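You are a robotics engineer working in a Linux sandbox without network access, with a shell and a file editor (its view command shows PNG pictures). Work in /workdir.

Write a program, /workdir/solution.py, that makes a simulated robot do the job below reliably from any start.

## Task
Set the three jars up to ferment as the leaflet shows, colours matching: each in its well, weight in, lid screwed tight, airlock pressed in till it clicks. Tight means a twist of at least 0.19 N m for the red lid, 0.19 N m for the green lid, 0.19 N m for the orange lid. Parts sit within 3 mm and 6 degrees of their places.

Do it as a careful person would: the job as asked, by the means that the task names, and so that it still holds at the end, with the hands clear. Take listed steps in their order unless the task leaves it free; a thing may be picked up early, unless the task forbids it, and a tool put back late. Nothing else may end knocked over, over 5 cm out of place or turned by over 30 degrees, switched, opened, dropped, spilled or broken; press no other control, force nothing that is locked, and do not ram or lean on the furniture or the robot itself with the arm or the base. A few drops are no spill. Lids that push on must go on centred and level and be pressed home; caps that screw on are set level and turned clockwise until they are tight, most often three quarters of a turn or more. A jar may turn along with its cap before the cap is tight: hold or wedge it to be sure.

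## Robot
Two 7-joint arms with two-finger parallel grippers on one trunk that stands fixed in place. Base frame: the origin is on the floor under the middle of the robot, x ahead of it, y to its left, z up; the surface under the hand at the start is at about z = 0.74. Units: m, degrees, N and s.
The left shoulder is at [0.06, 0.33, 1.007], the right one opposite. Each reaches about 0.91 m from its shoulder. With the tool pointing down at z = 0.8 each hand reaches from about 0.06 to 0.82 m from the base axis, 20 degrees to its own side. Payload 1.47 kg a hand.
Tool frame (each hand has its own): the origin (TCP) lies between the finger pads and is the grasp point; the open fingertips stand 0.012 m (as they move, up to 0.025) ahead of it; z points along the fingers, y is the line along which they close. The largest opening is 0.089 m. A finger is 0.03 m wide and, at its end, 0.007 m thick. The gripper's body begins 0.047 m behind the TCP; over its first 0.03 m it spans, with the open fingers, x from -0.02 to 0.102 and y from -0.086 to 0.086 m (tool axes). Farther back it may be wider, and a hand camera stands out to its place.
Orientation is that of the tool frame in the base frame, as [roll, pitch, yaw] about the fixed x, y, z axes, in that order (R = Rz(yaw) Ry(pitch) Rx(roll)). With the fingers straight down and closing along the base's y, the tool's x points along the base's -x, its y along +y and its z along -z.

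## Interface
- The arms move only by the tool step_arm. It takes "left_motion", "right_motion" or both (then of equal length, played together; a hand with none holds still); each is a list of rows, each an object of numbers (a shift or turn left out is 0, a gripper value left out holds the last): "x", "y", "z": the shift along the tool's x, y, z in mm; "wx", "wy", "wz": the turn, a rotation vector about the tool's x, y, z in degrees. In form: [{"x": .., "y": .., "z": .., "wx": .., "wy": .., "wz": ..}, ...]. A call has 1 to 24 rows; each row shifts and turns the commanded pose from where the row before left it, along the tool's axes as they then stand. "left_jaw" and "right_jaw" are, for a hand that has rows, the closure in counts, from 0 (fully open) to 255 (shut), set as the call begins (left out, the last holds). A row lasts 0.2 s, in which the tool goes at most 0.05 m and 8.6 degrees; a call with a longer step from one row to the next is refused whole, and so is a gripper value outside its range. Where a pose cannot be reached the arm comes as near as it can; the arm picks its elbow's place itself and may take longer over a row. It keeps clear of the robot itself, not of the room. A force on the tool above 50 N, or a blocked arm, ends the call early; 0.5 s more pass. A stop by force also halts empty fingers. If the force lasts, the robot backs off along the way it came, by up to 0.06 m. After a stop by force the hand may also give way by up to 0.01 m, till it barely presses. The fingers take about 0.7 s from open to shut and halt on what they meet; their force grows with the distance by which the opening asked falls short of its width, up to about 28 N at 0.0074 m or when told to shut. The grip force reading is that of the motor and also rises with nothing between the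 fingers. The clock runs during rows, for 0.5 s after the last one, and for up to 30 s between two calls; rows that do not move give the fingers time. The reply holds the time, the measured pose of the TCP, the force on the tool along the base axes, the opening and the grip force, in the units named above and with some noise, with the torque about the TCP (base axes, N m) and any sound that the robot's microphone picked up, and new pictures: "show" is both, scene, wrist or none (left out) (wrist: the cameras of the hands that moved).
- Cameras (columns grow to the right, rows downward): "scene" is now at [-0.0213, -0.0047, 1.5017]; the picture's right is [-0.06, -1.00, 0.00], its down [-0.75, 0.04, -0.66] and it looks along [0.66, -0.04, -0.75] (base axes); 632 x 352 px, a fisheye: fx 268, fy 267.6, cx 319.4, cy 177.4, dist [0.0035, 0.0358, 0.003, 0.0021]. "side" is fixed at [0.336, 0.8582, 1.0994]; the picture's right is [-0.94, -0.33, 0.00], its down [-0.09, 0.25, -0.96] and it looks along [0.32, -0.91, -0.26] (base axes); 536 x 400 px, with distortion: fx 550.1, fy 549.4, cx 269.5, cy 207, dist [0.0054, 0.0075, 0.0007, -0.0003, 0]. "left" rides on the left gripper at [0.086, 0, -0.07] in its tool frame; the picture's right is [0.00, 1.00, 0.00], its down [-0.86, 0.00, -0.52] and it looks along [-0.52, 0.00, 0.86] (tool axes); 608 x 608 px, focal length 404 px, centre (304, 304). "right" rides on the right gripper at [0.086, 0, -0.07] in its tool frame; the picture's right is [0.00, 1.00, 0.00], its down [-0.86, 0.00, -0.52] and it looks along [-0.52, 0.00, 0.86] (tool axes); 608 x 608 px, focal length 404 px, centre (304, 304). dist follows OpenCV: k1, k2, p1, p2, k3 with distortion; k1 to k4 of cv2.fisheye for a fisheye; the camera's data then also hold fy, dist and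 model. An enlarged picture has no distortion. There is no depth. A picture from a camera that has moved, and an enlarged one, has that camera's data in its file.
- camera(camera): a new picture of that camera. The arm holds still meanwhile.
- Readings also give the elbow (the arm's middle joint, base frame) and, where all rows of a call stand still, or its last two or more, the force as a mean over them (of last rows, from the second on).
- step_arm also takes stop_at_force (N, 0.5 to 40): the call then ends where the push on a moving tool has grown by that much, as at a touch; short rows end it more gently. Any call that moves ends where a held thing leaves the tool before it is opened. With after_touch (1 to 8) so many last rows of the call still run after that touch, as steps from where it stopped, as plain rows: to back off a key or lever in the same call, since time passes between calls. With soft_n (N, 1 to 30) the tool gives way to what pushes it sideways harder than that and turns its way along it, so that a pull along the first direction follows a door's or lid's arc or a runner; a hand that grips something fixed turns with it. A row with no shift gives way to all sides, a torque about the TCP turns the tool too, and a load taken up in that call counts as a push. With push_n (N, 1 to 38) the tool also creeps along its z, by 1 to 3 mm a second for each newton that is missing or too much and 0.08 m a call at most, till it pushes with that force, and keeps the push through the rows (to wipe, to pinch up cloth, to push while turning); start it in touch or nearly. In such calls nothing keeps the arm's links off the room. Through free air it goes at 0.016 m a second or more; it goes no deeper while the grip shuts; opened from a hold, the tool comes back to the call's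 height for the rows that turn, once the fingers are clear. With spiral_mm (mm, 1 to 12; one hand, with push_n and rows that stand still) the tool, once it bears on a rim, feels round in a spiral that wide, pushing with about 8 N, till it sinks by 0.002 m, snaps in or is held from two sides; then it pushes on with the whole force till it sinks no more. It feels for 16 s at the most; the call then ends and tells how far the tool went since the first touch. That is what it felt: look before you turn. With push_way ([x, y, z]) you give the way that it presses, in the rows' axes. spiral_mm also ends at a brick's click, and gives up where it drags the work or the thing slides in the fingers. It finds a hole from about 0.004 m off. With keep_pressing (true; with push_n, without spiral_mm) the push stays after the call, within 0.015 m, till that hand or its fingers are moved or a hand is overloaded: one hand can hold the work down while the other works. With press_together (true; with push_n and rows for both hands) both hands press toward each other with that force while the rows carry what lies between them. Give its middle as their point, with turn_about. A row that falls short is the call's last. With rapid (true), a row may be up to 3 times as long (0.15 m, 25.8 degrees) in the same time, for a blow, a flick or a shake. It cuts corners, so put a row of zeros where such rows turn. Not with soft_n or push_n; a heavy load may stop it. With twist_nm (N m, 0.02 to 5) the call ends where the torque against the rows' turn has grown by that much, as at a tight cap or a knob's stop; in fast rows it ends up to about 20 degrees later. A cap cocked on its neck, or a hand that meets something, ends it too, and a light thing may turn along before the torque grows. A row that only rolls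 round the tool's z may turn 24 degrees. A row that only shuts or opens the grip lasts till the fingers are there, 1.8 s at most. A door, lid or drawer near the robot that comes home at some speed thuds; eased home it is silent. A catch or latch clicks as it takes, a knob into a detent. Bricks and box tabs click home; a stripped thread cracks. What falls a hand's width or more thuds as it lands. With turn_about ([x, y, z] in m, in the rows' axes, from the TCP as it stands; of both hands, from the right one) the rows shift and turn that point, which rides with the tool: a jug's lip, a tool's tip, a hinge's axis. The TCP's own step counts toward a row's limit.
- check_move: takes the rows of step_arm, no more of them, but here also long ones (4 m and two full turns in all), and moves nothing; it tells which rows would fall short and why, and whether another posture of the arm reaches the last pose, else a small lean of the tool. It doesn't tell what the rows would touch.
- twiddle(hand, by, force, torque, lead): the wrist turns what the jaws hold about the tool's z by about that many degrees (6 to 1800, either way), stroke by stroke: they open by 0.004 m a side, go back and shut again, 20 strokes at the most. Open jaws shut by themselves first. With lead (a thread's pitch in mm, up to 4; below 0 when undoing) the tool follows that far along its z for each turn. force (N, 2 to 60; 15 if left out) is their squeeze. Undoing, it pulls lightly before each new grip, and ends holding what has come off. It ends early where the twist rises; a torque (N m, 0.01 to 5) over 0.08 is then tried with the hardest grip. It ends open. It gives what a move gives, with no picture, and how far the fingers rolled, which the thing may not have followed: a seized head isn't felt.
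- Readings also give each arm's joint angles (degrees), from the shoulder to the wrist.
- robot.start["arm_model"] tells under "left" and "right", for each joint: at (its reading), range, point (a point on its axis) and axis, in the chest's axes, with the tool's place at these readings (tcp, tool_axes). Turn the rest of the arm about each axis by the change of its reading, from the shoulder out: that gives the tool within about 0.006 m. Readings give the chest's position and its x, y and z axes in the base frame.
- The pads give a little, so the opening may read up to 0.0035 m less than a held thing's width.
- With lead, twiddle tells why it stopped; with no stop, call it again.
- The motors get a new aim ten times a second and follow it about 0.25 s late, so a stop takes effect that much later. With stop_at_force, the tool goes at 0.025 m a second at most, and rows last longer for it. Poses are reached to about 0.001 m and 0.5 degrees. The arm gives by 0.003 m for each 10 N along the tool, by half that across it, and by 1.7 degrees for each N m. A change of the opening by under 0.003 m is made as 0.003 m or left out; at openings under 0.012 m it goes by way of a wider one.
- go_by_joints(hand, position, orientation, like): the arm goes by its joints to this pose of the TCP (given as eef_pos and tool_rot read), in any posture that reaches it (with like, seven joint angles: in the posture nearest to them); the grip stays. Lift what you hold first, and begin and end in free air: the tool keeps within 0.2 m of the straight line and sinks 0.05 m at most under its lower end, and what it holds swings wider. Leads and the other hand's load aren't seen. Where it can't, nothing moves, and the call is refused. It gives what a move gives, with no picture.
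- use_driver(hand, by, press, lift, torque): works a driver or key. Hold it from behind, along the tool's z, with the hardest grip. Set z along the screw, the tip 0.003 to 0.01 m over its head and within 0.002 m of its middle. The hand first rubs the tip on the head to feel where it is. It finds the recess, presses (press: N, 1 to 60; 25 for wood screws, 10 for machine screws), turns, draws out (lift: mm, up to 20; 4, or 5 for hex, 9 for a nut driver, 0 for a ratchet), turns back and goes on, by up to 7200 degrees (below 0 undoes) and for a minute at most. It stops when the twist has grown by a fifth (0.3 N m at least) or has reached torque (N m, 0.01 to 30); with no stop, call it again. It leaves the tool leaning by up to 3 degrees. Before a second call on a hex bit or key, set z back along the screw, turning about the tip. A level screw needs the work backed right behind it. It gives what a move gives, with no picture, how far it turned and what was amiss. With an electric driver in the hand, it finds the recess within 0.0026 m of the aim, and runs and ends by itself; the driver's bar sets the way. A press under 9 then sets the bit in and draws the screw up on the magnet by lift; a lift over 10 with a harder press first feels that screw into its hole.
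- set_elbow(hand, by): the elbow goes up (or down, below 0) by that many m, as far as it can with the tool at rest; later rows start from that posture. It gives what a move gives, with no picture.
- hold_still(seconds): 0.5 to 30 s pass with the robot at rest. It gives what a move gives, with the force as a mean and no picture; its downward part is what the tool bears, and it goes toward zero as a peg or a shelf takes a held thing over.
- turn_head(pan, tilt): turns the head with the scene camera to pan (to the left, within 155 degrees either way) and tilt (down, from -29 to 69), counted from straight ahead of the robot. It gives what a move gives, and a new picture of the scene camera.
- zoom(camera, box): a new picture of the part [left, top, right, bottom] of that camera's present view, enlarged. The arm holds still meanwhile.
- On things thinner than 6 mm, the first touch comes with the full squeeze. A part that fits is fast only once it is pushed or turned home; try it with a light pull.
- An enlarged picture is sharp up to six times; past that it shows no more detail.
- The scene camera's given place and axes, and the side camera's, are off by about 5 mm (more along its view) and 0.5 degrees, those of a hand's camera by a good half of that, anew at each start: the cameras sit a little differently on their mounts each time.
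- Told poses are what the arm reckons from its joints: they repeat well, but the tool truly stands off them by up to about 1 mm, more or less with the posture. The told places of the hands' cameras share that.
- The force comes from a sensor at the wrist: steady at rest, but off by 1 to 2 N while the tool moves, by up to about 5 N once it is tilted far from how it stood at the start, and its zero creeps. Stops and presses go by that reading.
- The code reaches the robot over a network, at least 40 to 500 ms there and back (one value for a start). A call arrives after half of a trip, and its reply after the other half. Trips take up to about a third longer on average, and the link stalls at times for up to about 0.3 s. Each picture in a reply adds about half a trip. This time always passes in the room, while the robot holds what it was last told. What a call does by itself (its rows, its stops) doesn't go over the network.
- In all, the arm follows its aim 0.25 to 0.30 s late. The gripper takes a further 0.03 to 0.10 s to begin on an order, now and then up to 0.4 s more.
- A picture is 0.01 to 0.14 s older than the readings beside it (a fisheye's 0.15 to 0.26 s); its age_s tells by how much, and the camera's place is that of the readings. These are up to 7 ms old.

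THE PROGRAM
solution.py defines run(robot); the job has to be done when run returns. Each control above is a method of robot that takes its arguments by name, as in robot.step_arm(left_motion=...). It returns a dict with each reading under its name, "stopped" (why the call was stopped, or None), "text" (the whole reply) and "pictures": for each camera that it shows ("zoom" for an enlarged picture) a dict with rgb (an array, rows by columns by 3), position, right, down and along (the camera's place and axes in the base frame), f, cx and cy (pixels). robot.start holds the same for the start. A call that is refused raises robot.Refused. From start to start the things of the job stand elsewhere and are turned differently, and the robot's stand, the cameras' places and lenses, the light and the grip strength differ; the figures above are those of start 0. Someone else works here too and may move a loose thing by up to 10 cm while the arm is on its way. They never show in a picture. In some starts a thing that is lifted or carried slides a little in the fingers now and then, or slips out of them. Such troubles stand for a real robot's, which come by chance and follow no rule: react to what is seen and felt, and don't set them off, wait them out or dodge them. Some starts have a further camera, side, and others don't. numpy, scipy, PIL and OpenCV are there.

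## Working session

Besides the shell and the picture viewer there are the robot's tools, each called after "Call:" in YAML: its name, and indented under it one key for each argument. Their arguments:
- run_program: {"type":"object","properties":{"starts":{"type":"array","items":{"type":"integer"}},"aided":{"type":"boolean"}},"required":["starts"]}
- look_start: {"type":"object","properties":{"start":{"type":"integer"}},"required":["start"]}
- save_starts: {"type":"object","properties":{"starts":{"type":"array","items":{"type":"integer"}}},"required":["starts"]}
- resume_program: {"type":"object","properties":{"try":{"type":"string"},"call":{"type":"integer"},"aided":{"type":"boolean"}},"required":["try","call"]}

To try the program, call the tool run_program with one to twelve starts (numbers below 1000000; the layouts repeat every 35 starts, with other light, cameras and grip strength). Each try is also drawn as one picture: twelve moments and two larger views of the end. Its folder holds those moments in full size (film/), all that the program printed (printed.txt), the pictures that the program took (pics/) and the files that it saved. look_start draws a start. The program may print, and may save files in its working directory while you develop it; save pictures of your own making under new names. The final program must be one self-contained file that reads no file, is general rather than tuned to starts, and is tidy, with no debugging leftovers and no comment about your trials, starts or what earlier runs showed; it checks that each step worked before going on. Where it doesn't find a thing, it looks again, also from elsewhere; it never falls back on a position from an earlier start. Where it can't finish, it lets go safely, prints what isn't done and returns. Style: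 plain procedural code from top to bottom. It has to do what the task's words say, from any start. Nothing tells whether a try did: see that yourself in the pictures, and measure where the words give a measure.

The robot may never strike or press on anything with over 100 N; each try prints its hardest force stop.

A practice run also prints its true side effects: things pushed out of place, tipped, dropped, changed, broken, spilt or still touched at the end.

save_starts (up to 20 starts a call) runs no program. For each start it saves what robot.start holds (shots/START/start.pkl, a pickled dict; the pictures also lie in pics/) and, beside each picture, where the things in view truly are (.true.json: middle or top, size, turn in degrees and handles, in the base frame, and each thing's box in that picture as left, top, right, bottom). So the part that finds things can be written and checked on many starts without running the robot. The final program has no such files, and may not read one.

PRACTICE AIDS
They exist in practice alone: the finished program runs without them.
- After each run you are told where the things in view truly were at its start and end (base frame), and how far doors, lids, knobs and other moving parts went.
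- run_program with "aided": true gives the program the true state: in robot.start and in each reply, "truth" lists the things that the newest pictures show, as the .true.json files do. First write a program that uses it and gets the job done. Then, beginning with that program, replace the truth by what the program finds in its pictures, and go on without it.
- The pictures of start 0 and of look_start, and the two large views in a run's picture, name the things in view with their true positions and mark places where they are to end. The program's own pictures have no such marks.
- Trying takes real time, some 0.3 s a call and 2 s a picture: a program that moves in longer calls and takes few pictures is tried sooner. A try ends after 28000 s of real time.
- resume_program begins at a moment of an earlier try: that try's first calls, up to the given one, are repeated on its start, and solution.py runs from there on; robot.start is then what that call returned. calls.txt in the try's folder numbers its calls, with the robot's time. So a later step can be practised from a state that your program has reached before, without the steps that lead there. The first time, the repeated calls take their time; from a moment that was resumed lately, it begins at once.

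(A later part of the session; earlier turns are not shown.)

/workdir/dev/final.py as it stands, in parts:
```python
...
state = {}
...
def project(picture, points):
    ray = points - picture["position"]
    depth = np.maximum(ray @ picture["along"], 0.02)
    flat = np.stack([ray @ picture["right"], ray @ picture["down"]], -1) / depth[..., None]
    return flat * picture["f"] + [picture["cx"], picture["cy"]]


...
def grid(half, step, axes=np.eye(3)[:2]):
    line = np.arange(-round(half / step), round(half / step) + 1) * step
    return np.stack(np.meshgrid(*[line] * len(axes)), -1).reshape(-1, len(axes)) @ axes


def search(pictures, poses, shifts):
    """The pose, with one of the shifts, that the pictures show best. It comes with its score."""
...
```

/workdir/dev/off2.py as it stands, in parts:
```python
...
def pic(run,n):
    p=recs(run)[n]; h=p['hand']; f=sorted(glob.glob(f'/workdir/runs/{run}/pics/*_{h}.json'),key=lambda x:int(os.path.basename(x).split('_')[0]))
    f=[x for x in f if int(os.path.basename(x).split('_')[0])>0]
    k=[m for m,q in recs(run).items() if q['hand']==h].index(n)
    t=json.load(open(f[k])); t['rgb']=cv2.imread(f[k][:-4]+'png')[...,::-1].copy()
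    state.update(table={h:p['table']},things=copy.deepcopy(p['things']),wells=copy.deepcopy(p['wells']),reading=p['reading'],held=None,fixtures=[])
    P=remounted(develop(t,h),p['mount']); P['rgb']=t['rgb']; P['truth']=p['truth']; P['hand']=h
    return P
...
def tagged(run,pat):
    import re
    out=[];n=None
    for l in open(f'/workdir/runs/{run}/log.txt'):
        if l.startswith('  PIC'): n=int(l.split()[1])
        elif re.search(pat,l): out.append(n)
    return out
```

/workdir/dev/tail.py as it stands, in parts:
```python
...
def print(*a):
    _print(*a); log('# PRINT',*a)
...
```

```bash
cd /workdir/dev && grep -E "^# (study|PRINT)|PIC" ../runs/067_start4121/log.txt | sed 's/ true tilt.*//' | tr '\n' ';' | sed 's/;  PIC/ P/g; s/ left//g; s/ right/r/g' | tr ';' '\n' | cut -c1-190 | head -24; cat > t72.py <<'E'
exec(open('/workdir/dev/off2.py').read())
run='067_start4121'; ims=[]
ns=tagged(run,'no longer there')[:2]+tagged(run,r'^# study')[3:5]+tagged(run,r'^# study')[0:1]
for n in ns:
    P=pic(run,n); T=[t for t in P['truth'] if t['name']=='carrot jar'][0]
    c=project(P,np.array(T['centre'])).astype(int); x0=int(np.clip(c[0]-150,0,308)); y0=int(np.clip(c[1]-150,0,308)); s=np.s_[y0:y0+300,x0:x0+300]
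    th=state['things']['jar','orange']; p=search([P],[th],grid(0.03,0.001)); print(n,'score %.2f'%p['score'],(p['foot']-th['foot'])*1000, state['table'])
    g=lambda k:cv2.cvtColor((P['shows'][k][s]*255).astype(np.uint8),cv2.COLOR_GRAY2BGR)
    ims.append(np.vstack([P['rgb'][s][...,::-1],g('orange jar'),g('orange')]))
cv2.imwrite('m.png',np.hstack(ims))
E
python3 t72.py
```

```text
  PIC 7r P 9r P 11r P 13r P 15r P 18 P 20 P 22 P 24 P 26 P 32 P 34 P 36 P 38
# study orange jar [0.7453 0.1632 0.7719] tilt 90.2 sc 0.39 sup 0.66 err [ 0.4 -1.2 -0.4] P 41
# PRINT The orange jar: it is no longer there. P 45 P 47 P 49 P 51
# study orange jar [0.7453 0.1632 0.772 ] tilt 90.4 sc 0.38 sup 0.64 err [ 0.4 -1.3 -0.3] P 54
# PRINT The orange jar: it is no longer there. P 58 P 60 P 62 P 64
# study orange jar [0.7453 0.1632 0.772 ] tilt 90.3 sc 0.38 sup 0.62 err [ 0.4 -1.2 -0.3] P 78 P 84 P 86 P 95r P 98 P 100 P 102 P 104 P 106 P 108 P 111r P 113r P 115r P 117r P 119r P 121r
# PRINT The orange jar: it is nowhere to be seen. P 126 P 132 P 134 P 143r P 146 P 148 P 150 P 152 P 154 P 156 P 159r P 161r P 163r P 165r P 167r P 169r
# PRINT The orange jar: it is nowhere to be seen. P 174 P 180 P 182 P 191r P 194 P 196 P 198 P 200 P 202 P 204 P 207r P 209r P 211r P 213r P 215r P 217r
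# PRINT The orange jar: it is nowhere to be seen. P 222 P 228 P 230 P 239r P 242 P 244 P 246 P 248 P 250 P 252 P 255r P 257r P 259r P 261r P 263r P 265r
# PRINT The orange jar: it is nowhere to be seen. P 270 P 276 P 278 P 287r P 290 P 292 P 294 P 296 P 298 P 300 P 303r P 305r P 307r P 309r P 311r P 313r
# PRINT The orange jar: it is nowhere to be seen. P 318 P 324 P 326 P 328
# study orange jar [0.7499 0.1696 0.772 ] tilt 90.3 sc 0.32 sup 0.62 err [ 1.  -0.8 -0.3] P 331
# PRINT The orange jar: it is no longer there. P 335 P 337 P 343 P 345 P 354r P 357 P 359 P 361 P 363 P 365 P 367 P 370r P 372r P 374r P 376r P 378r P 380r
# PRINT The orange jar: it is nowhere to be seen. P 385 P 391 P 393 P 395
# study orange jar [0.75   0.1695 0.772 ] tilt 90.3 sc 0.32 sup 0.68 err [ 1.1 -0.9 -0.3] P 398
# PRINT The orange jar: it is no longer there. P 402 P 404 P 410 P 412 P 421r P 424 P 427 P 429 P 431 P 433 P 435 P 438r P 440r P 442r P 444r P 446r P 448r
# PRINT The orange jar: it is nowhere to be seen. P 453 P 459 P 462 P 471r P 474 P 477 P 480 P 482 P 484 P 487 P 490r P 492r P 494r P 496r P 498r P 500r
# PRINT The orange jar: it is nowhere to be seen. P 505 P 511 P 514 P 523r P 526 P 529 P 532 P 534 P 536 P 539 P 542r P 544r P 546r P 548r P 550r P 552r
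# PRINT The orange jar: it is nowhere to be seen. P 557 P 563 P 566 P 575r P 578 P 581 P 584 P 586 P 588 P 591 P 594r P 596r P 598r P 600r P 602r P 604r
# PRINT The orange jar: it is nowhere to be seen. P 609
# PRINT Stopping: the orange jar could not be placed.
# PRINT Not done: the orange jar is not in its well
 the green jar is not in its well
 the red jar is not in its well.
41 score 0.28 [ 1. -1.  0.] {'left': array([ 91.7851, 107.5198, 122.8777], dtype=float32)}
54 score 0.28 [ 1. -1.  0.] {'left': array([ 91.7851, 107.5198, 122.8777], dtype=float32)}
328 score 0.33 [-2.  0.  0.] {'left': array([ 91.7851, 107.5198, 122.8777], dtype=float32)}
395 score 0.34 [-1.  0.  0.] {'left': array([ 91.7851, 107.5198, 122.8777], dtype=float32)}
38 score 0.36 [ 0. -1.  0.] {'left': array([ 91.7851, 107.5198, 122.8777], dtype=float32)}
```

View /workdir/dev/m.png

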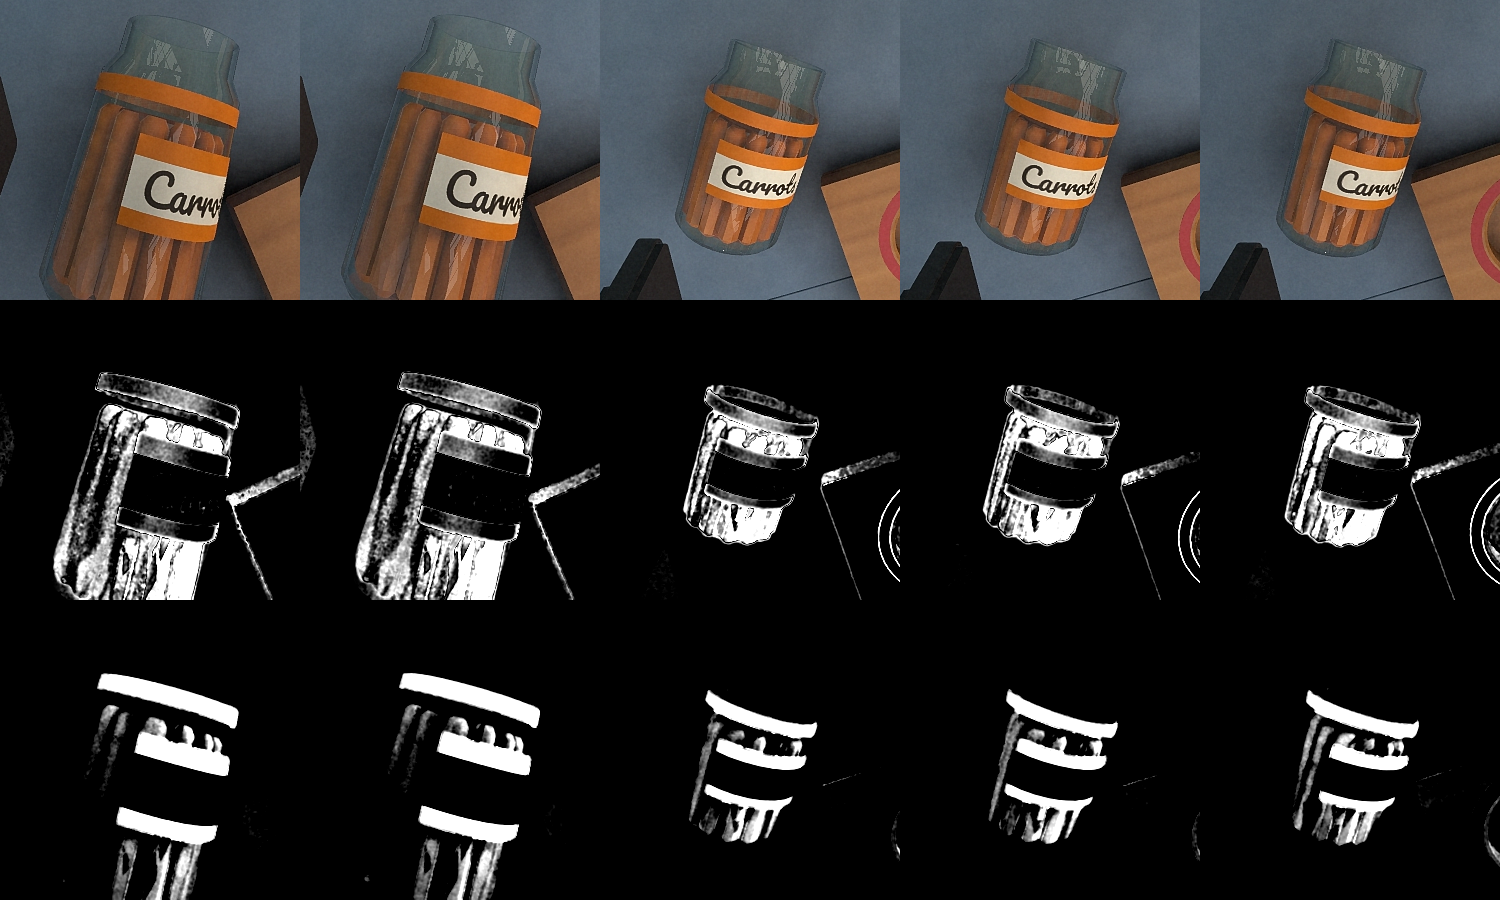

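```bash
cd /workdir && cmp solution.py dev/final_051.py && echo same && wc -l solution.py dev/p*.py && ls dev | head -150 && cat dev/build.sh
```

```text
same
  1535 solution.py
   249 dev/p1_motion.py
   327 dev/p2_vision.py
   279 dev/p3_finding.py
   394 dev/p4_handling.py
   299 dev/p5_steps.py
    22 dev/pic.py
    36 dev/prof.py
  3141 total
adopt.py
bak042
bak045
bak051
base.py
build.sh
cal.pkl
cand.pkl
col2.py
colors.py
data.py
dims.py
drops.py
e1.py
e10.py
e11.py
e12.py
e13.py
e14.py
e15.py
e16.py
e17.py
e18.py
e19.py
e2.py
e20.py
e21.py
e22.py
e23.py
e3.py
e4.py
e5.py
e6.py
e7.py
e8.py
e9.py
ed.py
ends_046.png
ends_050.png
ends_051.png
ends_064.png
feel.py
feel2.py
film29.png
final.py
final_051.py
final_before_tidy.py
h.sh
hand29.png
insp.pkl
insp_new.py
kin.py
lay.py
logger.py
m.png
mkres.py
mont.py
off.py
off2.py
old_p2.py
old_p4.py
old_p5.py
p1_motion.py
p2_vision.py
p3_finding.py
p4_handling.py
p5_steps.py
pic.py
prof.py
reg.py
res.py
s29.png
short.py
slides.py
slips.py
stats.py
t.py
t1.py
t10.py
t11.py
t12.py
t13.py
t14.py
t15.py
t16.py
t17.py
t18.py
t19.py
t2.py
t20.py
t21.py
t22.py
t23.py
t24.py
t25.py
t26.py
t27.py
t28.py
t29.py
t3.py
t30.py
t31.py
t32.py
t33.py
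t34.py
t35.py
t36.py
t37.py
t38.py
t39.py
t4.py
t40.py
t41.py
t42.py
t43.py
t44.py
t45.py
t46.py
t47.py
t48.py
t49.py
t5.py
t50.py
t51.py
t52.py
t53.pkl
t53.py
t54.py
t55.py
t56.py
t57.py
t58.py
t59.py
t6.py
t60.py
t61.py
t62.py
t63.py
t64.py
t65.py
t66.py
t67.out
t67.py
t68.py
t69.py
t7.py
t70.py
t71.py
t72.py
t8.py
#!/bin/bash
cd /workdir/dev
cat p1_motion.py p2_vision.py p3_finding.py p4_handling.py p5_steps.py > final.py
if [ "$1" = final ]; then cp final.py ../solution.py; else cat final.py logger.py tail.py $@ > ../solution.py; fi
python3 -m py_compile ../solution.py && wc -l ../solution.py
```

```bash
cd /workdir/dev && for f in p1_motion.py p2*.py p3*.py p4*.py p5_steps.py; do echo "=== $f"; diff bak051/$f $f; done
```

```text
=== p1_motion.py
40a41,44
> class Blocked(Trouble):
>     """The hands cannot get at a part."""
> 
> 
=== p2_vision.py
317,324c317,325
<     for floor in (TABLE, TABLE + BOARD_TOP):
<         for rest in RESTS[thing["kind"]]:
<             pose = search(pictures, resting_poses(thing, pictures[0], pixel, [rest], floor, 10), grid(0.012, 0.001))
<             found.append((pose["score"], pose))
<             for turns, doubt in (((), 0.0), (across(pose["axis"]), 0.04)):
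<                 fitted = search(pictures, [fit(pictures, pose, turns, (12, 8, 5, 2))], np.zeros((1, 3)))
<                 merit = fitted["score"] + 0.3 * fitted["support"] - doubt - 20 * max(afloat(fitted) - 0.003, 0)
<                 found.append((merit, fitted))
---
>     # One end of a lying jar may have been taken for a standing one, so a jar is sought farther off as well.
>     spreads = (0.012, 0.036) if thing["kind"] == "jar" else (0.012,)
>     for floor, rest, spread in itertools.product((TABLE, TABLE + BOARD_TOP), RESTS[thing["kind"]], spreads):
>         pose = search(pictures, resting_poses(thing, pictures[0], pixel, [rest], floor, 10), grid(spread, 0.001))
>         found.append((pose["score"], pose))
>         for turns, doubt in (((), 0.0), (across(pose["axis"]), 0.04)):
>             fitted = search(pictures, [fit(pictures, pose, turns, (12, 8, 5, 2))], np.zeros((1, 3)))
>             merit = fitted["score"] + 0.3 * fitted["support"] - doubt - 20 * max(afloat(fitted) - 0.003, 0)
>             found.append((merit, fitted))
=== p3_finding.py
173a174,175
>     # The table's colour is taken anew here, in the light that falls on the work.
>     state["table"].pop(hand, None)
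=== p4_handling.py
14a15
> BY_ITS_FOOT = (TCP, 0.016, 0.0625, FULL_GAP)
17c18
<     "jar": [(TCP, 0.060, 0.0625, FULL_GAP)],
---
>     "jar": [(TCP, 0.060, 0.0625, FULL_GAP), BY_ITS_FOOT],
104c105,106
<         if abs(off_heading) > 155 or askew > 16 or not in_reach(hand, at(tcp, hover), heading, lean, 0.638):
---
>         within = all(in_reach(hand, place, heading, lean, 0.638) for place in (at(tcp, hover), tcp))
>         if abs(off_heading) > 155 or askew > 16 or not within:
109c111
<         cost = 100 * (not direct) + abs(off_heading) / 10 + 3 * askew
---
>         cost = 100 * (not direct) + 200 * (hold is BY_ITS_FOOT) + abs(off_heading) / 10 + 3 * askew
314c316
<         raise Trouble("it is out of reach")
---
>         raise Blocked("it is out of reach")
338c340
<             raise Trouble("it is out of reach")
---
>             raise Blocked("it is out of reach")
=== p5_steps.py
228,229c228,229
< def complete(thing, is_done, work):
<     """Looks and works in turn until the part is as it should be."""
---
> def complete(thing, is_done, work, may_wait):
>     """Looks and works in turn until the part is as it should be, or is blocked and may wait."""
242a243,244
>             if may_wait and isinstance(trouble, Blocked):
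>                 return
287,288c289,292
<             for colour in colours:
<                 complete(state["things"][kind, colour], is_done, work)
---
>             # A part that is blocked gets its turn again when the others of its kind are out of the way.
>             for may_wait, colour in itertools.product((True, False), colours):
>                 if not state["things"][kind, colour]["placed"]:
>                     complete(state["things"][kind, colour], is_done, work, may_wait)
```

```bash
cd /workdir/dev && cat p1_motion.py p2_vision.py
```

```text
"""Sets three jars up to ferment: jars into their wells, then weights, lids and airlocks."""
import itertools
import math

import cv2
import numpy as np
from scipy.optimize import least_squares
from scipy.spatial.transform import Rotation

COLOURS = ("red", "green", "orange")
UP = np.array([0.0, 0.0, 1.0])

# The robot. A hand's attitude is its heading (where its camera side points) and its lean from
# straight down toward that heading, so the fingers always close along a level line.
SIDE = {"left": 1.0, "right": -1.0}
SHOULDER = {"left": np.array([0.06, 0.33, 1.007]), "right": np.array([0.06, -0.33, 1.007])}
OTHER = {"left": "right", "right": "left"}
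TCP, CAMERA = np.zeros(3), np.array([0.086, 0.0, -0.07])
FULL_GAP = 0.089
# The least distance from the wrist to the shoulder at which the arm still moves freely.
FOLDED = 0.185
# How far the aim of a pushing hand is shifted along x, y and z for each N that is amiss.
GIVE = np.array([0.0003, 0.0003, 0.0005])

# Heights above the table and sizes of the parts, in m.
TABLE = 0.74
BOARD_TOP, WELL_FLOOR, WELL_PITCH = 0.028, 0.008, 0.105
JAR_HEIGHT, JAR_RADIUS, VEG_TOP = 0.108, 0.0315, 0.070
WEIGHT_HEIGHT, KNOB_WIDTH = 0.022, 0.014
LID_HEIGHT, LID_RADIUS = 0.020, 0.030
AIRLOCK_HEIGHT, AIRLOCK_FOOT = 0.083, 0.012
RIM = TABLE + WELL_FLOOR + JAR_HEIGHT

state = {}


class Trouble(Exception):
    """A step did not go as it should."""


class Blocked(Trouble):
    """The hands cannot get at a part."""


def at(point, z):
    return np.array([point[0], point[1], z], float)


def apart(a, b):
    return math.hypot(a[0] - b[0], a[1] - b[1])


def way(degrees):
    return np.array([math.cos(math.radians(degrees)), math.sin(math.radians(degrees)), 0.0])


def wrap(degrees):
    return (degrees + 180.0) % 360.0 - 180.0


# ---------------------------------------------------------------------------------------- moving

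def call(name, **given):
    """Runs a control of the robot, keeps its readings and counts the clicks that were heard."""
    try:
        reply = getattr(state["robot"], name)(**given)
    except state["robot"].Refused as refusal:
        raise Trouble(f"{name} was refused: {refusal}")
    if "left_eef_pos" in reply:
        state["reading"] = reply
    state["clicks"] += any(sound in reply["text"].partition("heard:")[2] for sound in ("snap", "click"))
    return reply


def reading(hand, name):
    return np.array(state["reading"][f"{hand}_{name}"], float)


def measured(hand):
    return reading(hand, "eef_pos"), Rotation.from_euler("xyz", reading(hand, "tool_rot"), degrees=True).as_matrix()


def load(hand, point=TCP):
    """The force on the tool, and as a fourth value the twist about the upright line through a point of it."""
    force = reading(hand, "contact_force")
    torque = reading(hand, "wrist_torque") - np.cross(measured(hand)[1] @ point, force)
    return np.append(force, torque[2])


def attitude(heading, lean):
    return Rotation.from_euler("xyz", [180.0, -lean, heading], degrees=True).as_matrix()


def righting_lean(axis):
    """The lean at which this direction of the tool frame points up."""
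    return math.degrees(math.atan2(axis[0], -axis[2]))


def bearing(hand, point):
    """The heading that points from the shoulder to the point."""
    return math.degrees(math.atan2(point[1] - SHOULDER[hand][1], point[0] - SHOULDER[hand][0]))


def stretch(hand, tcp, heading, lean):
    """How far the wrist is from the shoulder."""
    z = attitude(heading, lean)[:, 2]
    to_shoulder = SHOULDER[hand] - (tcp - 0.247 * z)
    along = to_shoulder @ z
    return math.hypot(along, np.linalg.norm(to_shoulder - along * z) - 0.076)


def in_reach(hand, tcp, heading, lean, limit=0.630):
    return FOLDED <= stretch(hand, tcp, heading, lean) <= limit


def stretches(hand, *poses):
    """The stretches along the straight moves through these poses, each of x, y, z, heading and lean."""
    between = np.concatenate([np.linspace(first, second, 8)[1:] for first, second in zip(poses, poses[1:])])
    return [stretch(hand, pose[:3], pose[3], pose[4]) for pose in between]


def drawn_in(hand, tcp, heading, lean, limit):
    """The place, moved toward the shoulder as far as the arm's reach requires."""
    places = [tcp - back * way(bearing(hand, tcp)) for back in np.arange(0.0, 0.15, 0.005)]
    return next((place for place in places if stretch(hand, place, heading, lean) <= limit), tcp)


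def least_lean(hand, tcp, off_heading=0.0, limit=0.630):
    for lean in range(60):
        if in_reach(hand, tcp, bearing(hand, tcp) + off_heading, lean, limit):
            return float(lean)
    raise Trouble("it is out of reach")


def fingertip(gap):
    """The middle between the fingertips in the tool frame: they advance as they close."""
    return np.array([0.0, 0.0, math.sqrt(0.055 ** 2 - (0.0355 - (FULL_GAP - gap) / 2) ** 2) - 0.030])


def place_of(hand, point=TCP):
    """Where a point of the tool frame is commanded to be."""
    aim = state[hand]
    return aim["position"] + aim["axes"] @ point


def follow_reading(hand, share):
    """Draws the record of the commanded pose toward the measured one."""
    aim = state[hand]
    position, axes = measured(hand)
    shift = position - aim["position"]
    turn = Rotation.from_matrix(axes @ aim["axes"].T).as_rotvec()
    aim["position"] = aim["position"] + shift * (1.0 if np.linalg.norm(shift) > 0.0016 else share)
    turn = turn * (1.0 if np.linalg.norm(turn) > 0.012 else share)
    aim["axes"] = Rotation.from_rotvec(turn).as_matrix() @ aim["axes"]


def move(hand, goal, heading=None, lean=None, point=TCP, step=0.04, turn=7.0, gap=None, free=True, **options):
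    """Takes a point of the tool frame straight to the goal. A free move has to arrive; any other may be stopped."""
    aim = state[hand]
    start, heading0, lean0 = place_of(hand, point), aim["heading"], aim["lean"]
    heading = heading0 if heading is None else heading
    lean = lean0 if lean is None else lean
    swing = math.hypot(heading - heading0, lean - lean0)
    length = np.linalg.norm(goal - start) + math.radians(swing) * np.linalg.norm(point)
    count = max(1, math.ceil(length / step), math.ceil(swing / turn))
    if gap is not None:
        options[f"{hand}_jaw"] = int(round(255 * (1 - gap / FULL_GAP)))

    def pose_at(share):
        h, l = heading0 + share * (heading - heading0), lean0 + share * (lean - lean0)
        axes = attitude(h, l)
        return {"position": start + share * (goal - start) - axes @ point, "axes": axes, "heading": h, "lean": l}

    for first in range(0, count, 24):
        last, rows = min(first + 24, count), []
        for k in range(first, last):
            pose = pose_at((k + 1) / count)
            shift = aim["axes"].T @ (pose["position"] - aim["position"]) * 1000
            roll = Rotation.from_matrix(aim["axes"].T @ pose["axes"]).as_rotvec(degrees=True)
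            rows.append(dict(zip(("x", "y", "z", "wx", "wy", "wz"), map(float, [*shift, *roll]))))
            aim = pose
        reply = call("step_arm", **{f"{hand}_motion": rows}, **options)
        position, axes = measured(hand)

        def miss(pose):
            off = Rotation.from_matrix(axes @ pose["axes"].T).magnitude()
            return np.linalg.norm(position - pose["position"]) + 0.1 * off

        short = miss(aim) > 0.008
        if reply["stopped"] or (short and free):
            aim = min((pose_at(s) for s in np.linspace(first / count, last / count, 200)), key=miss)
        state[hand] = aim
        if "now the measured one" in (reply["stopped"] or ""):
            follow_reading(hand, 1.0)
        elif free:
            follow_reading(hand, 0.2)
        if "left the tool" in (reply["stopped"] or ""):
            raise Trouble("it slipped out of the fingers")
        if free and (reply["stopped"] or short):
            raise Trouble(f"the {hand} arm did not get through: {reply['stopped'] or 'out of reach'}")
        if reply["stopped"]:
            break
    return reply


def lower(hand, z, point, force, step=0.005, **options):
    """Lowers a point of the tool to a height, or until it meets something; gives the height reached."""
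    move(hand, at(place_of(hand, point), z), point=point, step=step, free=False, stop_at_force=force, **options)
    return place_of(hand, point)[2]


def press(hand, zero, most, depth):
    """Presses down in small steps, giving way sideways, till it clicks, bears with so many N or has gone so deep."""
    clicks, floor, force = state["clicks"], place_of(hand)[2] - depth, load(hand) - zero
    while state["clicks"] == clicks and force[2] < most and place_of(hand)[2] > floor:
        move(hand, place_of(hand) + at(GIVE * force[:3], -0.002), step=0.0015, free=False)
        force = load(hand) - zero
    move(hand, measured(hand)[0], step=0.004, free=False)


def lift(hand, z, point=TCP, step=0.03, **options):
    return move(hand, at(place_of(hand, point), z), point=point, step=step, **options)


def set_gap(hand, gap, **options):
    """Sets the fingers and gives the opening that they reach."""
    jaw = {f"{hand}_motion": [{"z": 0.0}] * 3, f"{hand}_jaw": int(round(255 * (1 - gap / FULL_GAP)))}
    call("step_arm", **jaw, **options)
    return float(reading(hand, "finger_gap"))


def swing_to(hand, position, heading, lean):
    """Goes by the joints into the plain elbow-up posture."""
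    like = [-SIDE[hand] * bearing(hand, position), 0.0, 0.0, 110.0, 0.0, 70.0, 0.0]
    reply = call("go_by_joints", hand=hand, position=[float(v) for v in position],
                 orientation=[180.0, -float(lean), float(heading)], like=like)
    state[hand] = dict(position=np.array(position, float), axes=attitude(heading, lean), heading=heading, lean=lean)
    follow_reading(hand, 0.0)
    if reply["stopped"]:
        raise Trouble(f"the {hand} arm did not get through: {reply['stopped']}")


def travel(hand, goal, heading, lean, height, point=TCP, **options):
    """Up to a clear height, across, and down to the goal."""
    if place_of(hand, point)[2] < height - 0.003:
        lift(hand, height, point)
    move(hand, at(goal, max(height, goal[2])), heading, lean, point, **options)
    if goal[2] < height - 0.003:
        move(hand, goal, point=point)


# ---------------------------------------------------------------------------------------- seeing

# A thing is a dict of kind, colour, foot and axis. Its shape is a list of convex turned parts:
# (radius, height above the foot) pairs, and the look of that part, with {} for the thing's colour.
RING = [(0.0429, 0.0)], "{}"
BAND = [(0.032, 0.074), (0.032, 0.081)], "{} jar"
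GLASS = [(0.0309, 0.005), (0.0309, 0.087), (0.0266, 0.108)], "grey"
DISC = [(0.0194, 0.0), (0.02055, 0.0012), (0.02055, 0.0088), (0.0194, 0.010)], "glass"
SKIRT = [(0.03025, 0.0), (0.03025, 0.0158)], "{}"
GROMMET = [(0.0104, 0.016), (0.0104, 0.020)], "dark"
CAP = [(0.0165, 0.075), (0.0165, 0.081), (0.0145, 0.083)], "{}"
SHAPE = {
    "well": [RING, ([(0.036, 0.0002)], None)],
    "jar": [([(0.026, 0.004), (0.026, 0.068)], "{} jar"), BAND],
    "mouth": [GLASS, ([(0.024, 0.070)], None)],
    "weight": [DISC, ([(0.007, 0.010), (0.007, 0.022)], "glass")],
    "lid": [SKIRT, GROMMET],
    "airlock": [CAP, ([(0.014, 0.038), (0.014, 0.075)], "white"), ([(0.008, 0.016), (0.008, 0.038)], "white"),
                ([(0.0045, 0.0), (0.0045, 0.016)], "white")],
}
EDGES = {"well": [RING], "jar": [BAND], "mouth": [GLASS], "weight": [DISC], "lid": [SKIRT, GROMMET], "airlock": [CAP]}
OUTLINE_POINTS = 90
# The tilts at which a thing comes to rest, each with the height of its foot above the table.
RESTS = {
    "well": [(0, BOARD_TOP)],
    "jar": [(0, 0.0), (90, JAR_RADIUS), (36, 0.023)],
    "weight": [(0, 0.0), (90, 0.021), (139, 0.021), (180, 0.022)],
    "lid": [(0, 0.0), (90, LID_RADIUS), (180, 0.020)],
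    "airlock": [(0, AIRLOCK_FOOT), (88, 0.014)],
}


def ramp(values, low, high):
    return np.clip((values - low) / (high - low), 0.0, 1.0)


def develop(taken, camera):
    """Adds to a picture how much each pixel has of each look, judged against the colour of the table."""
    picture = {key: np.array(taken[key], float) for key in ("position", "right", "down", "along", "f", "cx", "cy")}
    smooth = cv2.GaussianBlur(taken["rgb"].astype(np.float32), (0, 0), 0.8)
    if camera not in state["table"]:
        lit = smooth[smooth[..., 1] > 0.6 * np.median(smooth[..., 1])]
        blue = np.log((lit[:, 2] + 6) / (lit[:, 0] + 6))
        state["table"][camera] = np.median(lit[abs(blue - np.percentile(blue, 80)) < 0.12], 0)
    r, g, b = np.moveaxis(np.log((smooth + 6) / (state["table"][camera] + 6)), -1, 0)
    light, warm, yellow = g, r - g, g - b
    # Where the red channel is overexposed it is taken to be as strong as the rest of the hue suggests.
    warm = warm + np.maximum(0.85 * yellow - warm, 0) * ramp(smooth[..., 0], 245, 252)
    picture["hue"] = smooth / state["table"][camera] @ np.array([[0, 1, 0], [0.3, -1, 1], [0, 0, -1]], np.float32)
    wood = ramp(abs(warm - 0.48), 0.11, 0.07) * ramp(yellow, 0.33, 0.42)
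    pale = ramp(yellow + np.maximum(warm, 0), 0.36, 0.27)
    picture["shows"] = {
        "red": ramp(warm - yellow, 0.35, 0.75),
        "green": ramp(yellow - 1.5 * warm, 0.4, 0.8),
        "orange": ramp(np.minimum(warm, yellow + 0.05), 0.53, 0.66),
        "red jar": ramp(warm - yellow, 0.03, 0.18) * ramp(yellow - 0.15 * warm, 0.19, 0.12),
        "green jar": ramp(yellow, 0.17, 0.25) * ramp(yellow - warm, 0.02, 0.1) * ramp(warm, 0.37, 0.27),
        "orange jar": ramp(warm - 0.5 * yellow, 0.16, 0.3) * ramp(yellow - 0.15 * warm, 0.09, 0.16) * (1 - wood),
        "glass": ramp(yellow - warm, 0.04, 0.10) * pale * ramp(light, -0.65, -0.4),
        "grey": ramp(light, -0.1, -0.35) * ramp(warm, 0.5, 0.35) * ramp(yellow, 0.45, 0.3),
        "white": ramp(light, 0.0, 0.2) * ramp(warm, 0.03, 0.08) * ramp(warm + yellow, 0.75, 0.55),
        "dark": ramp(np.maximum(r, g), -0.15, -0.6),
    }
    return picture


def remounted(picture, mount):
    """The picture with its camera shifted and turned, in the camera's own axes."""
    axes = np.stack([picture["right"], picture["down"], picture["along"]], 1)
    right, down, along = (axes @ Rotation.from_rotvec(mount[3:]).as_matrix()).T
    return dict(picture, position=picture["position"] + axes @ mount[:3], right=right, down=down, along=along)


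def project(picture, points):
    ray = points - picture["position"]
    depth = np.maximum(ray @ picture["along"], 0.02)
    flat = np.stack([ray @ picture["right"], ray @ picture["down"]], -1) / depth[..., None]
    return flat * picture["f"] + [picture["cx"], picture["cy"]]


def in_view(picture, pixels, margin):
    return ((pixels > margin) & (pixels < np.array(picture["hue"].shape[1::-1]) - margin)).all(-1)


def sample(image, pixels):
    return cv2.remap(image, (pixels - 0.5).astype(np.float32), None, cv2.INTER_LINEAR)


def across(axis):
    """Two unit vectors square to the axis and to each other."""
    first = np.cross(axis, [0.6, 0.8, 0.01] if abs(axis[2]) > 0.5 else UP)
    first /= np.linalg.norm(first)
    return np.array([first, np.cross(axis, first)])


def surface(thing, profile, count=72):
    angles = np.arange(count) * 2 * np.pi / count
    outward = np.stack([np.cos(angles), np.sin(angles)], 1) @ across(thing["axis"])
    return np.concatenate([thing["foot"] + height * thing["axis"] + radius * outward for radius, height in profile])


def middle(thing):
    """The middle of a thing's main part."""
    return thing["foot"] + thing["axis"] * np.mean([height for _, height in SHAPE[thing["kind"]][0][0]])


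def upright(thing):
    return thing["axis"][2] > math.cos(math.radians(5))


def rings(thing):
    """The thing's outer shape as (radius, height) pairs."""
    if thing["kind"] == "jar":
        return [(JAR_RADIUS, 0.0), (JAR_RADIUS, 0.044), (JAR_RADIUS, 0.087), (0.027, JAR_HEIGHT)]
    return [ring for profile, _ in SHAPE[thing["kind"]] for ring in profile]


def hull(thing):
    return surface(thing, rings(thing), 16)


def likeness(picture, thing, shifts):
    """How well the picture shows the thing, from 0 to 1, at each of these shifts of its place."""
    centre = project(picture, middle(thing))
    spots = project(picture, middle(thing) + shifts)
    if not in_view(picture, spots, -40).any():
        return np.zeros(len(shifts))
    pieces = []
    for part in SHAPE[thing["kind"]]:
        points, look = surface(thing, part[0], 24), part[1] and part[1].format(thing["colour"])
        staves = [points[[k, (k + 1) % 24, 24 + k, 24 + (k + 1) % 24]] for k in range(24)] if part is BAND else [points]
        nearness = points.mean(0) @ (picture["position"] - middle(thing))
        pieces += [(nearness, project(picture, stave) - centre, look) for stave in staves]
    looks = list(dict.fromkeys([None] + [look for _, _, look in pieces]))
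    size = max(np.abs(corners).max() for _, corners, _ in pieces)
    scale = min(1.0, 40 / size)
    border = int(size * scale / 6) + 2
    half = int(size * scale) + border + 1
    drawing = np.zeros((2 * half + 1, 2 * half + 1), np.uint8)
    for _, corners, look in sorted(pieces, key=lambda piece: piece[0]):
        outline = cv2.convexHull(np.round((corners * scale + half) * 16).astype(np.int32))
        cv2.fillConvexPoly(drawing, outline, looks.index(look), shift=4)
    spots = np.clip(spots, -200, 850) * scale
    corner = spots.min(0) - half - 1
    window = np.array([[scale, 0, scale / 2 - corner[0]], [0, scale, scale / 2 - corner[1]]])
    extent = tuple(int(v) for v in spots.max(0) - corner + half + 3)
    answers = []
    for number, look in enumerate(looks):
        inside = (drawing == number).astype(np.float32)
        if look and inside.sum() > 0.04 * np.count_nonzero(drawing):
            around = cv2.dilate(inside, cv2.getStructuringElement(cv2.MORPH_ELLIPSE, (2 * border + 1,) * 2)) - inside
            seen = cv2.warpAffine(picture["shows"][look], window, extent)
            answers.append(cv2.matchTemplate(seen, inside / inside.sum() - around / around.sum(), cv2.TM_CCORR))
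    return sample(np.mean(answers[:1] + answers, 0), (spots - corner - half + 0.5)[:, None])[:, 0]


def grid(half, step, axes=np.eye(3)[:2]):
    line = np.arange(-round(half / step), round(half / step) + 1) * step
    return np.stack(np.meshgrid(*[line] * len(axes)), -1).reshape(-1, len(axes)) @ axes


def search(pictures, poses, shifts):
    """The pose, with one of the shifts, that the pictures show best. It comes with its score."""
    best = None
    for pose in poses:
        scores = np.mean([likeness(picture, pose, shifts) for picture in pictures], 0)
        scores *= 1.0 if upright(pose) else 0.85
        if best is None or scores.max() > best["score"]:
            best = dict(pose, foot=pose["foot"] + shifts[scores.argmax()], score=float(scores.max()))
    return best


def posed(thing, place, axis):
    """The thing with the middle of its main part at this place."""
    thing = dict(thing, axis=axis)
    return dict(thing, foot=thing["foot"] + place - middle(thing))


def seen_at(picture, pixel, z):
    """The point at this height that a pixel shows."""
    flat = (pixel - [picture["cx"], picture["cy"]]) / picture["f"]
    ray = picture["along"] + flat @ [picture["right"], picture["down"]]
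    return picture["position"] + ray * (z - picture["position"][2]) / ray[2]


def resting_poses(thing, picture, pixel, rests, floor=TABLE, step=20):
    """The thing in each of these rests and in every direction, at this spot of the picture."""
    poses = []
    for tilt, height in rests:
        for heading in range(0, 360, step) if tilt % 180 else [0]:
            axis = UP * math.cos(math.radians(tilt)) + way(heading) * math.sin(math.radians(tilt))
            z = middle(dict(thing, foot=UP * (floor + height), axis=axis))[2]
            poses.append(posed(thing, seen_at(picture, pixel, z), axis))
    return poses


def on_table(point):
    return 0.27 < point[0] < 1.02 and abs(point[1]) < 0.66


def pixels_per_metre(picture):
    return picture["f"] / (picture["position"][2] - TABLE)


def papers(picture):
    """The outlines of the large white patches."""
    white = (picture["shows"]["white"] > 0.5).astype(np.uint8)
    outlines = cv2.findContours(white, cv2.RETR_EXTERNAL, cv2.CHAIN_APPROX_NONE)[0]
    return [outline for outline in outlines if cv2.contourArea(outline) > (0.07 * pixels_per_metre(picture)) ** 2]


def covered(picture, outlines, margin):
    """A mask of the outlines' hulls, widened by so many m on the table."""
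    mask = np.zeros(picture["hue"].shape[:2], np.float32)
    for outline in outlines:
        corners = cv2.convexHull(outline.astype(np.int32))
        cv2.fillConvexPoly(mask, corners, 1.0)
        cv2.polylines(mask, [corners], True, 1.0, 1 + int(2 * margin * pixels_per_metre(picture)))
    return mask


def sightings(picture, thing, others):
    """The places where the picture shows something like the thing, but for the others and the leaflet's drawings."""
    taken = covered(picture, [project(picture, hull(other)) for other in others], 0.0)
    paper = covered(picture, papers(picture), 0.006)
    reach, found = int(0.02 * pixels_per_metre(picture)), []
    look = SHAPE[thing["kind"]][0][1].format(thing["colour"])
    crowd = cv2.GaussianBlur(picture["shows"][look] * (1 - taken), (0, 0), reach / 2)
    peaks = (crowd > 0.06) & (crowd >= cv2.dilate(crowd, np.ones((2 * reach + 1,) * 2, np.uint8)))
    pixels = cv2.connectedComponentsWithStats(peaks.astype(np.uint8))[3][1:]
    for pixel, rest in itertools.product(pixels, RESTS[thing["kind"]]):
        poses = resting_poses(thing, picture, pixel, [rest])
        if not on_table(middle(poses[0])):
            continue
        pose = search([picture], poses, grid(0.048 if thing["kind"] == "well" else 0.03, 0.002))
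        if pose["score"] > 0.25:
            poses = resting_poses(thing, picture, project(picture, middle(pose)), [rest])
            pose = search([picture], poses, grid(0.012, 0.001))
            spots = project(picture, np.array([[middle(pose), at(pose["foot"], TABLE + 0.01)]]))
            if pose["score"] > 0.35 and sample(taken, spots)[0, 0] + sample(paper, spots)[0, 1] < 0.5:
                found.append(pose)
    return found


def find_edges(picture, thing, part, reach):
    """Pairs points of a part's outline with the edges that lie within so many pixels across it."""
    points = surface(thing, part[0])
    corners = cv2.convexHull(project(picture, points).astype(np.float32), returnPoints=False)[:, 0]
    loop = points[np.append(corners, corners[0])]
    lengths = np.append(0, np.cumsum(np.linalg.norm(np.diff(project(picture, loop), axis=0), axis=1)))
    rows = np.arange(OUTLINE_POINTS)
    points = np.stack([np.interp(rows * lengths[-1] / OUTLINE_POINTS, lengths, column) for column in loop.T], 1)
    pixels = project(picture, points)
    normals = (np.roll(pixels, -1, 0) - np.roll(pixels, 1, 0)) @ [[0, -1], [1, 0]]
    normals /= np.linalg.norm(normals, axis=1, keepdims=True)
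    steps = np.arange(-reach - 3, reach + 3.1, 0.5)
    lines = pixels[:, None] + steps[:, None] * normals[:, None]
    hues, own = sample(picture["hue"], lines), sample(picture["shows"][part[1].format(thing["colour"])], lines)
    change = np.linalg.norm(hues[:, 7:-3] - hues[:, 3:-7], axis=2)
    ends = own[:, :-10] - own[:, 10:]
    best = 1 + (change * (0.1 + np.maximum(ends, 0)))[:, 1:-1].argmax(1)
    for _ in range(2):
        best = np.clip(best + np.argmax([change[rows, best + k] for k in (-1, 0, 1)], 0) - 1, 1, change.shape[1] - 2)
    before, peak, after = (change[rows, best + k] for k in (-1, 0, 1))
    fine = 0.5 * (before - after) / np.minimum(before + after - 2 * peak, -1e-6)
    edges = pixels + (steps[best + 5] + 0.5 * np.clip(fine, -1, 1))[:, None] * normals
    clear = (peak > 0.025) & (peak >= np.maximum(before, after)) & (ends[rows, best] > 0.15)
    clear &= in_view(picture, pixels, reach + 4)
    return points[clear], normals[clear], edges[clear]


def fit(pictures, thing, turns=(), reaches=(10, 5, 2)):
    """Shifts and turns the thing till its outline lies on the pictures' edges. Support is the share of it that does."""
    turns = 30 * np.reshape(turns, (-1, 3))
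    for reach in reaches:
        pairs = [(picture, *find_edges(picture, thing, part, reach))
                 for picture in pictures for part in EDGES[thing["kind"]]]
        if sum(len(points) for _, points, _, _ in pairs) < 12:
            return dict(thing, support=0.0)
        centre = middle(thing)

        def misses(change):
            shift, turn = change[:3], change[3:] @ turns
            return np.concatenate([
                ((project(picture, points + shift + np.cross(turn, points - centre)) - edges) * normals).sum(1)
                for picture, points, normals, edges in pairs])

        solved = least_squares(misses, np.zeros(3 + len(turns)), loss="cauchy", f_scale=reach / 6, x_scale=0.001)
        thing = posed(thing, centre + solved.x[:3], Rotation.from_rotvec(solved.x[3:] @ turns).apply(thing["axis"]))
    return dict(thing, support=np.count_nonzero(abs(solved.fun) < 0.8) / OUTLINE_POINTS / len(pairs))


def refind(picture, thing, spread):
    """The thing as the picture shows it, within so many m of where it is thought to be."""
    pose = search([picture], [thing], grid(spread, 0.001))
    fits = [fit([picture], pose, (), reaches) for reaches in ((10, 5, 2), (4, 2))]
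    return max(fits, key=lambda fitted: fitted["support"])


def levelled(picture, thing, z):
    """The thing moved along the line of sight till its foot is at this height."""
    place = seen_at(picture, project(picture, middle(thing)), middle(thing)[2] + z - thing["foot"][2])
    return posed(thing, place, thing["axis"])


def afloat(thing):
    """How far the thing's lowest point is from a surface that could bear it."""
    floors = np.array([0.0, BOARD_TOP, {"jar": WELL_FLOOR, "airlock": AIRLOCK_FOOT}.get(thing["kind"], 0.0)])
    return np.abs(hull(thing)[:, 2].min() - TABLE - floors).min()


def study(pictures, thing):
    """Works out from two views how a thing lies that is not plainly upright."""
    pixel, found = project(pictures[0], middle(thing)), []
    # One end of a lying jar may have been taken for a standing one, so a jar is sought farther off as well.
    spreads = (0.012, 0.036) if thing["kind"] == "jar" else (0.012,)
    for floor, rest, spread in itertools.product((TABLE, TABLE + BOARD_TOP), RESTS[thing["kind"]], spreads):
        pose = search(pictures, resting_poses(thing, pictures[0], pixel, [rest], floor, 10), grid(spread, 0.001))
        found.append((pose["score"], pose))
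        for turns, doubt in (((), 0.0), (across(pose["axis"]), 0.04)):
            fitted = search(pictures, [fit(pictures, pose, turns, (12, 8, 5, 2))], np.zeros((1, 3)))
            merit = fitted["score"] + 0.3 * fitted["support"] - doubt - 20 * max(afloat(fitted) - 0.003, 0)
            found.append((merit, fitted))
    pose = max(found, key=lambda pair: pair[0])[1]
    return levelled(pictures[0], pose, pose["foot"][2] + max(0.0, TABLE - hull(pose)[:, 2].min()))
```

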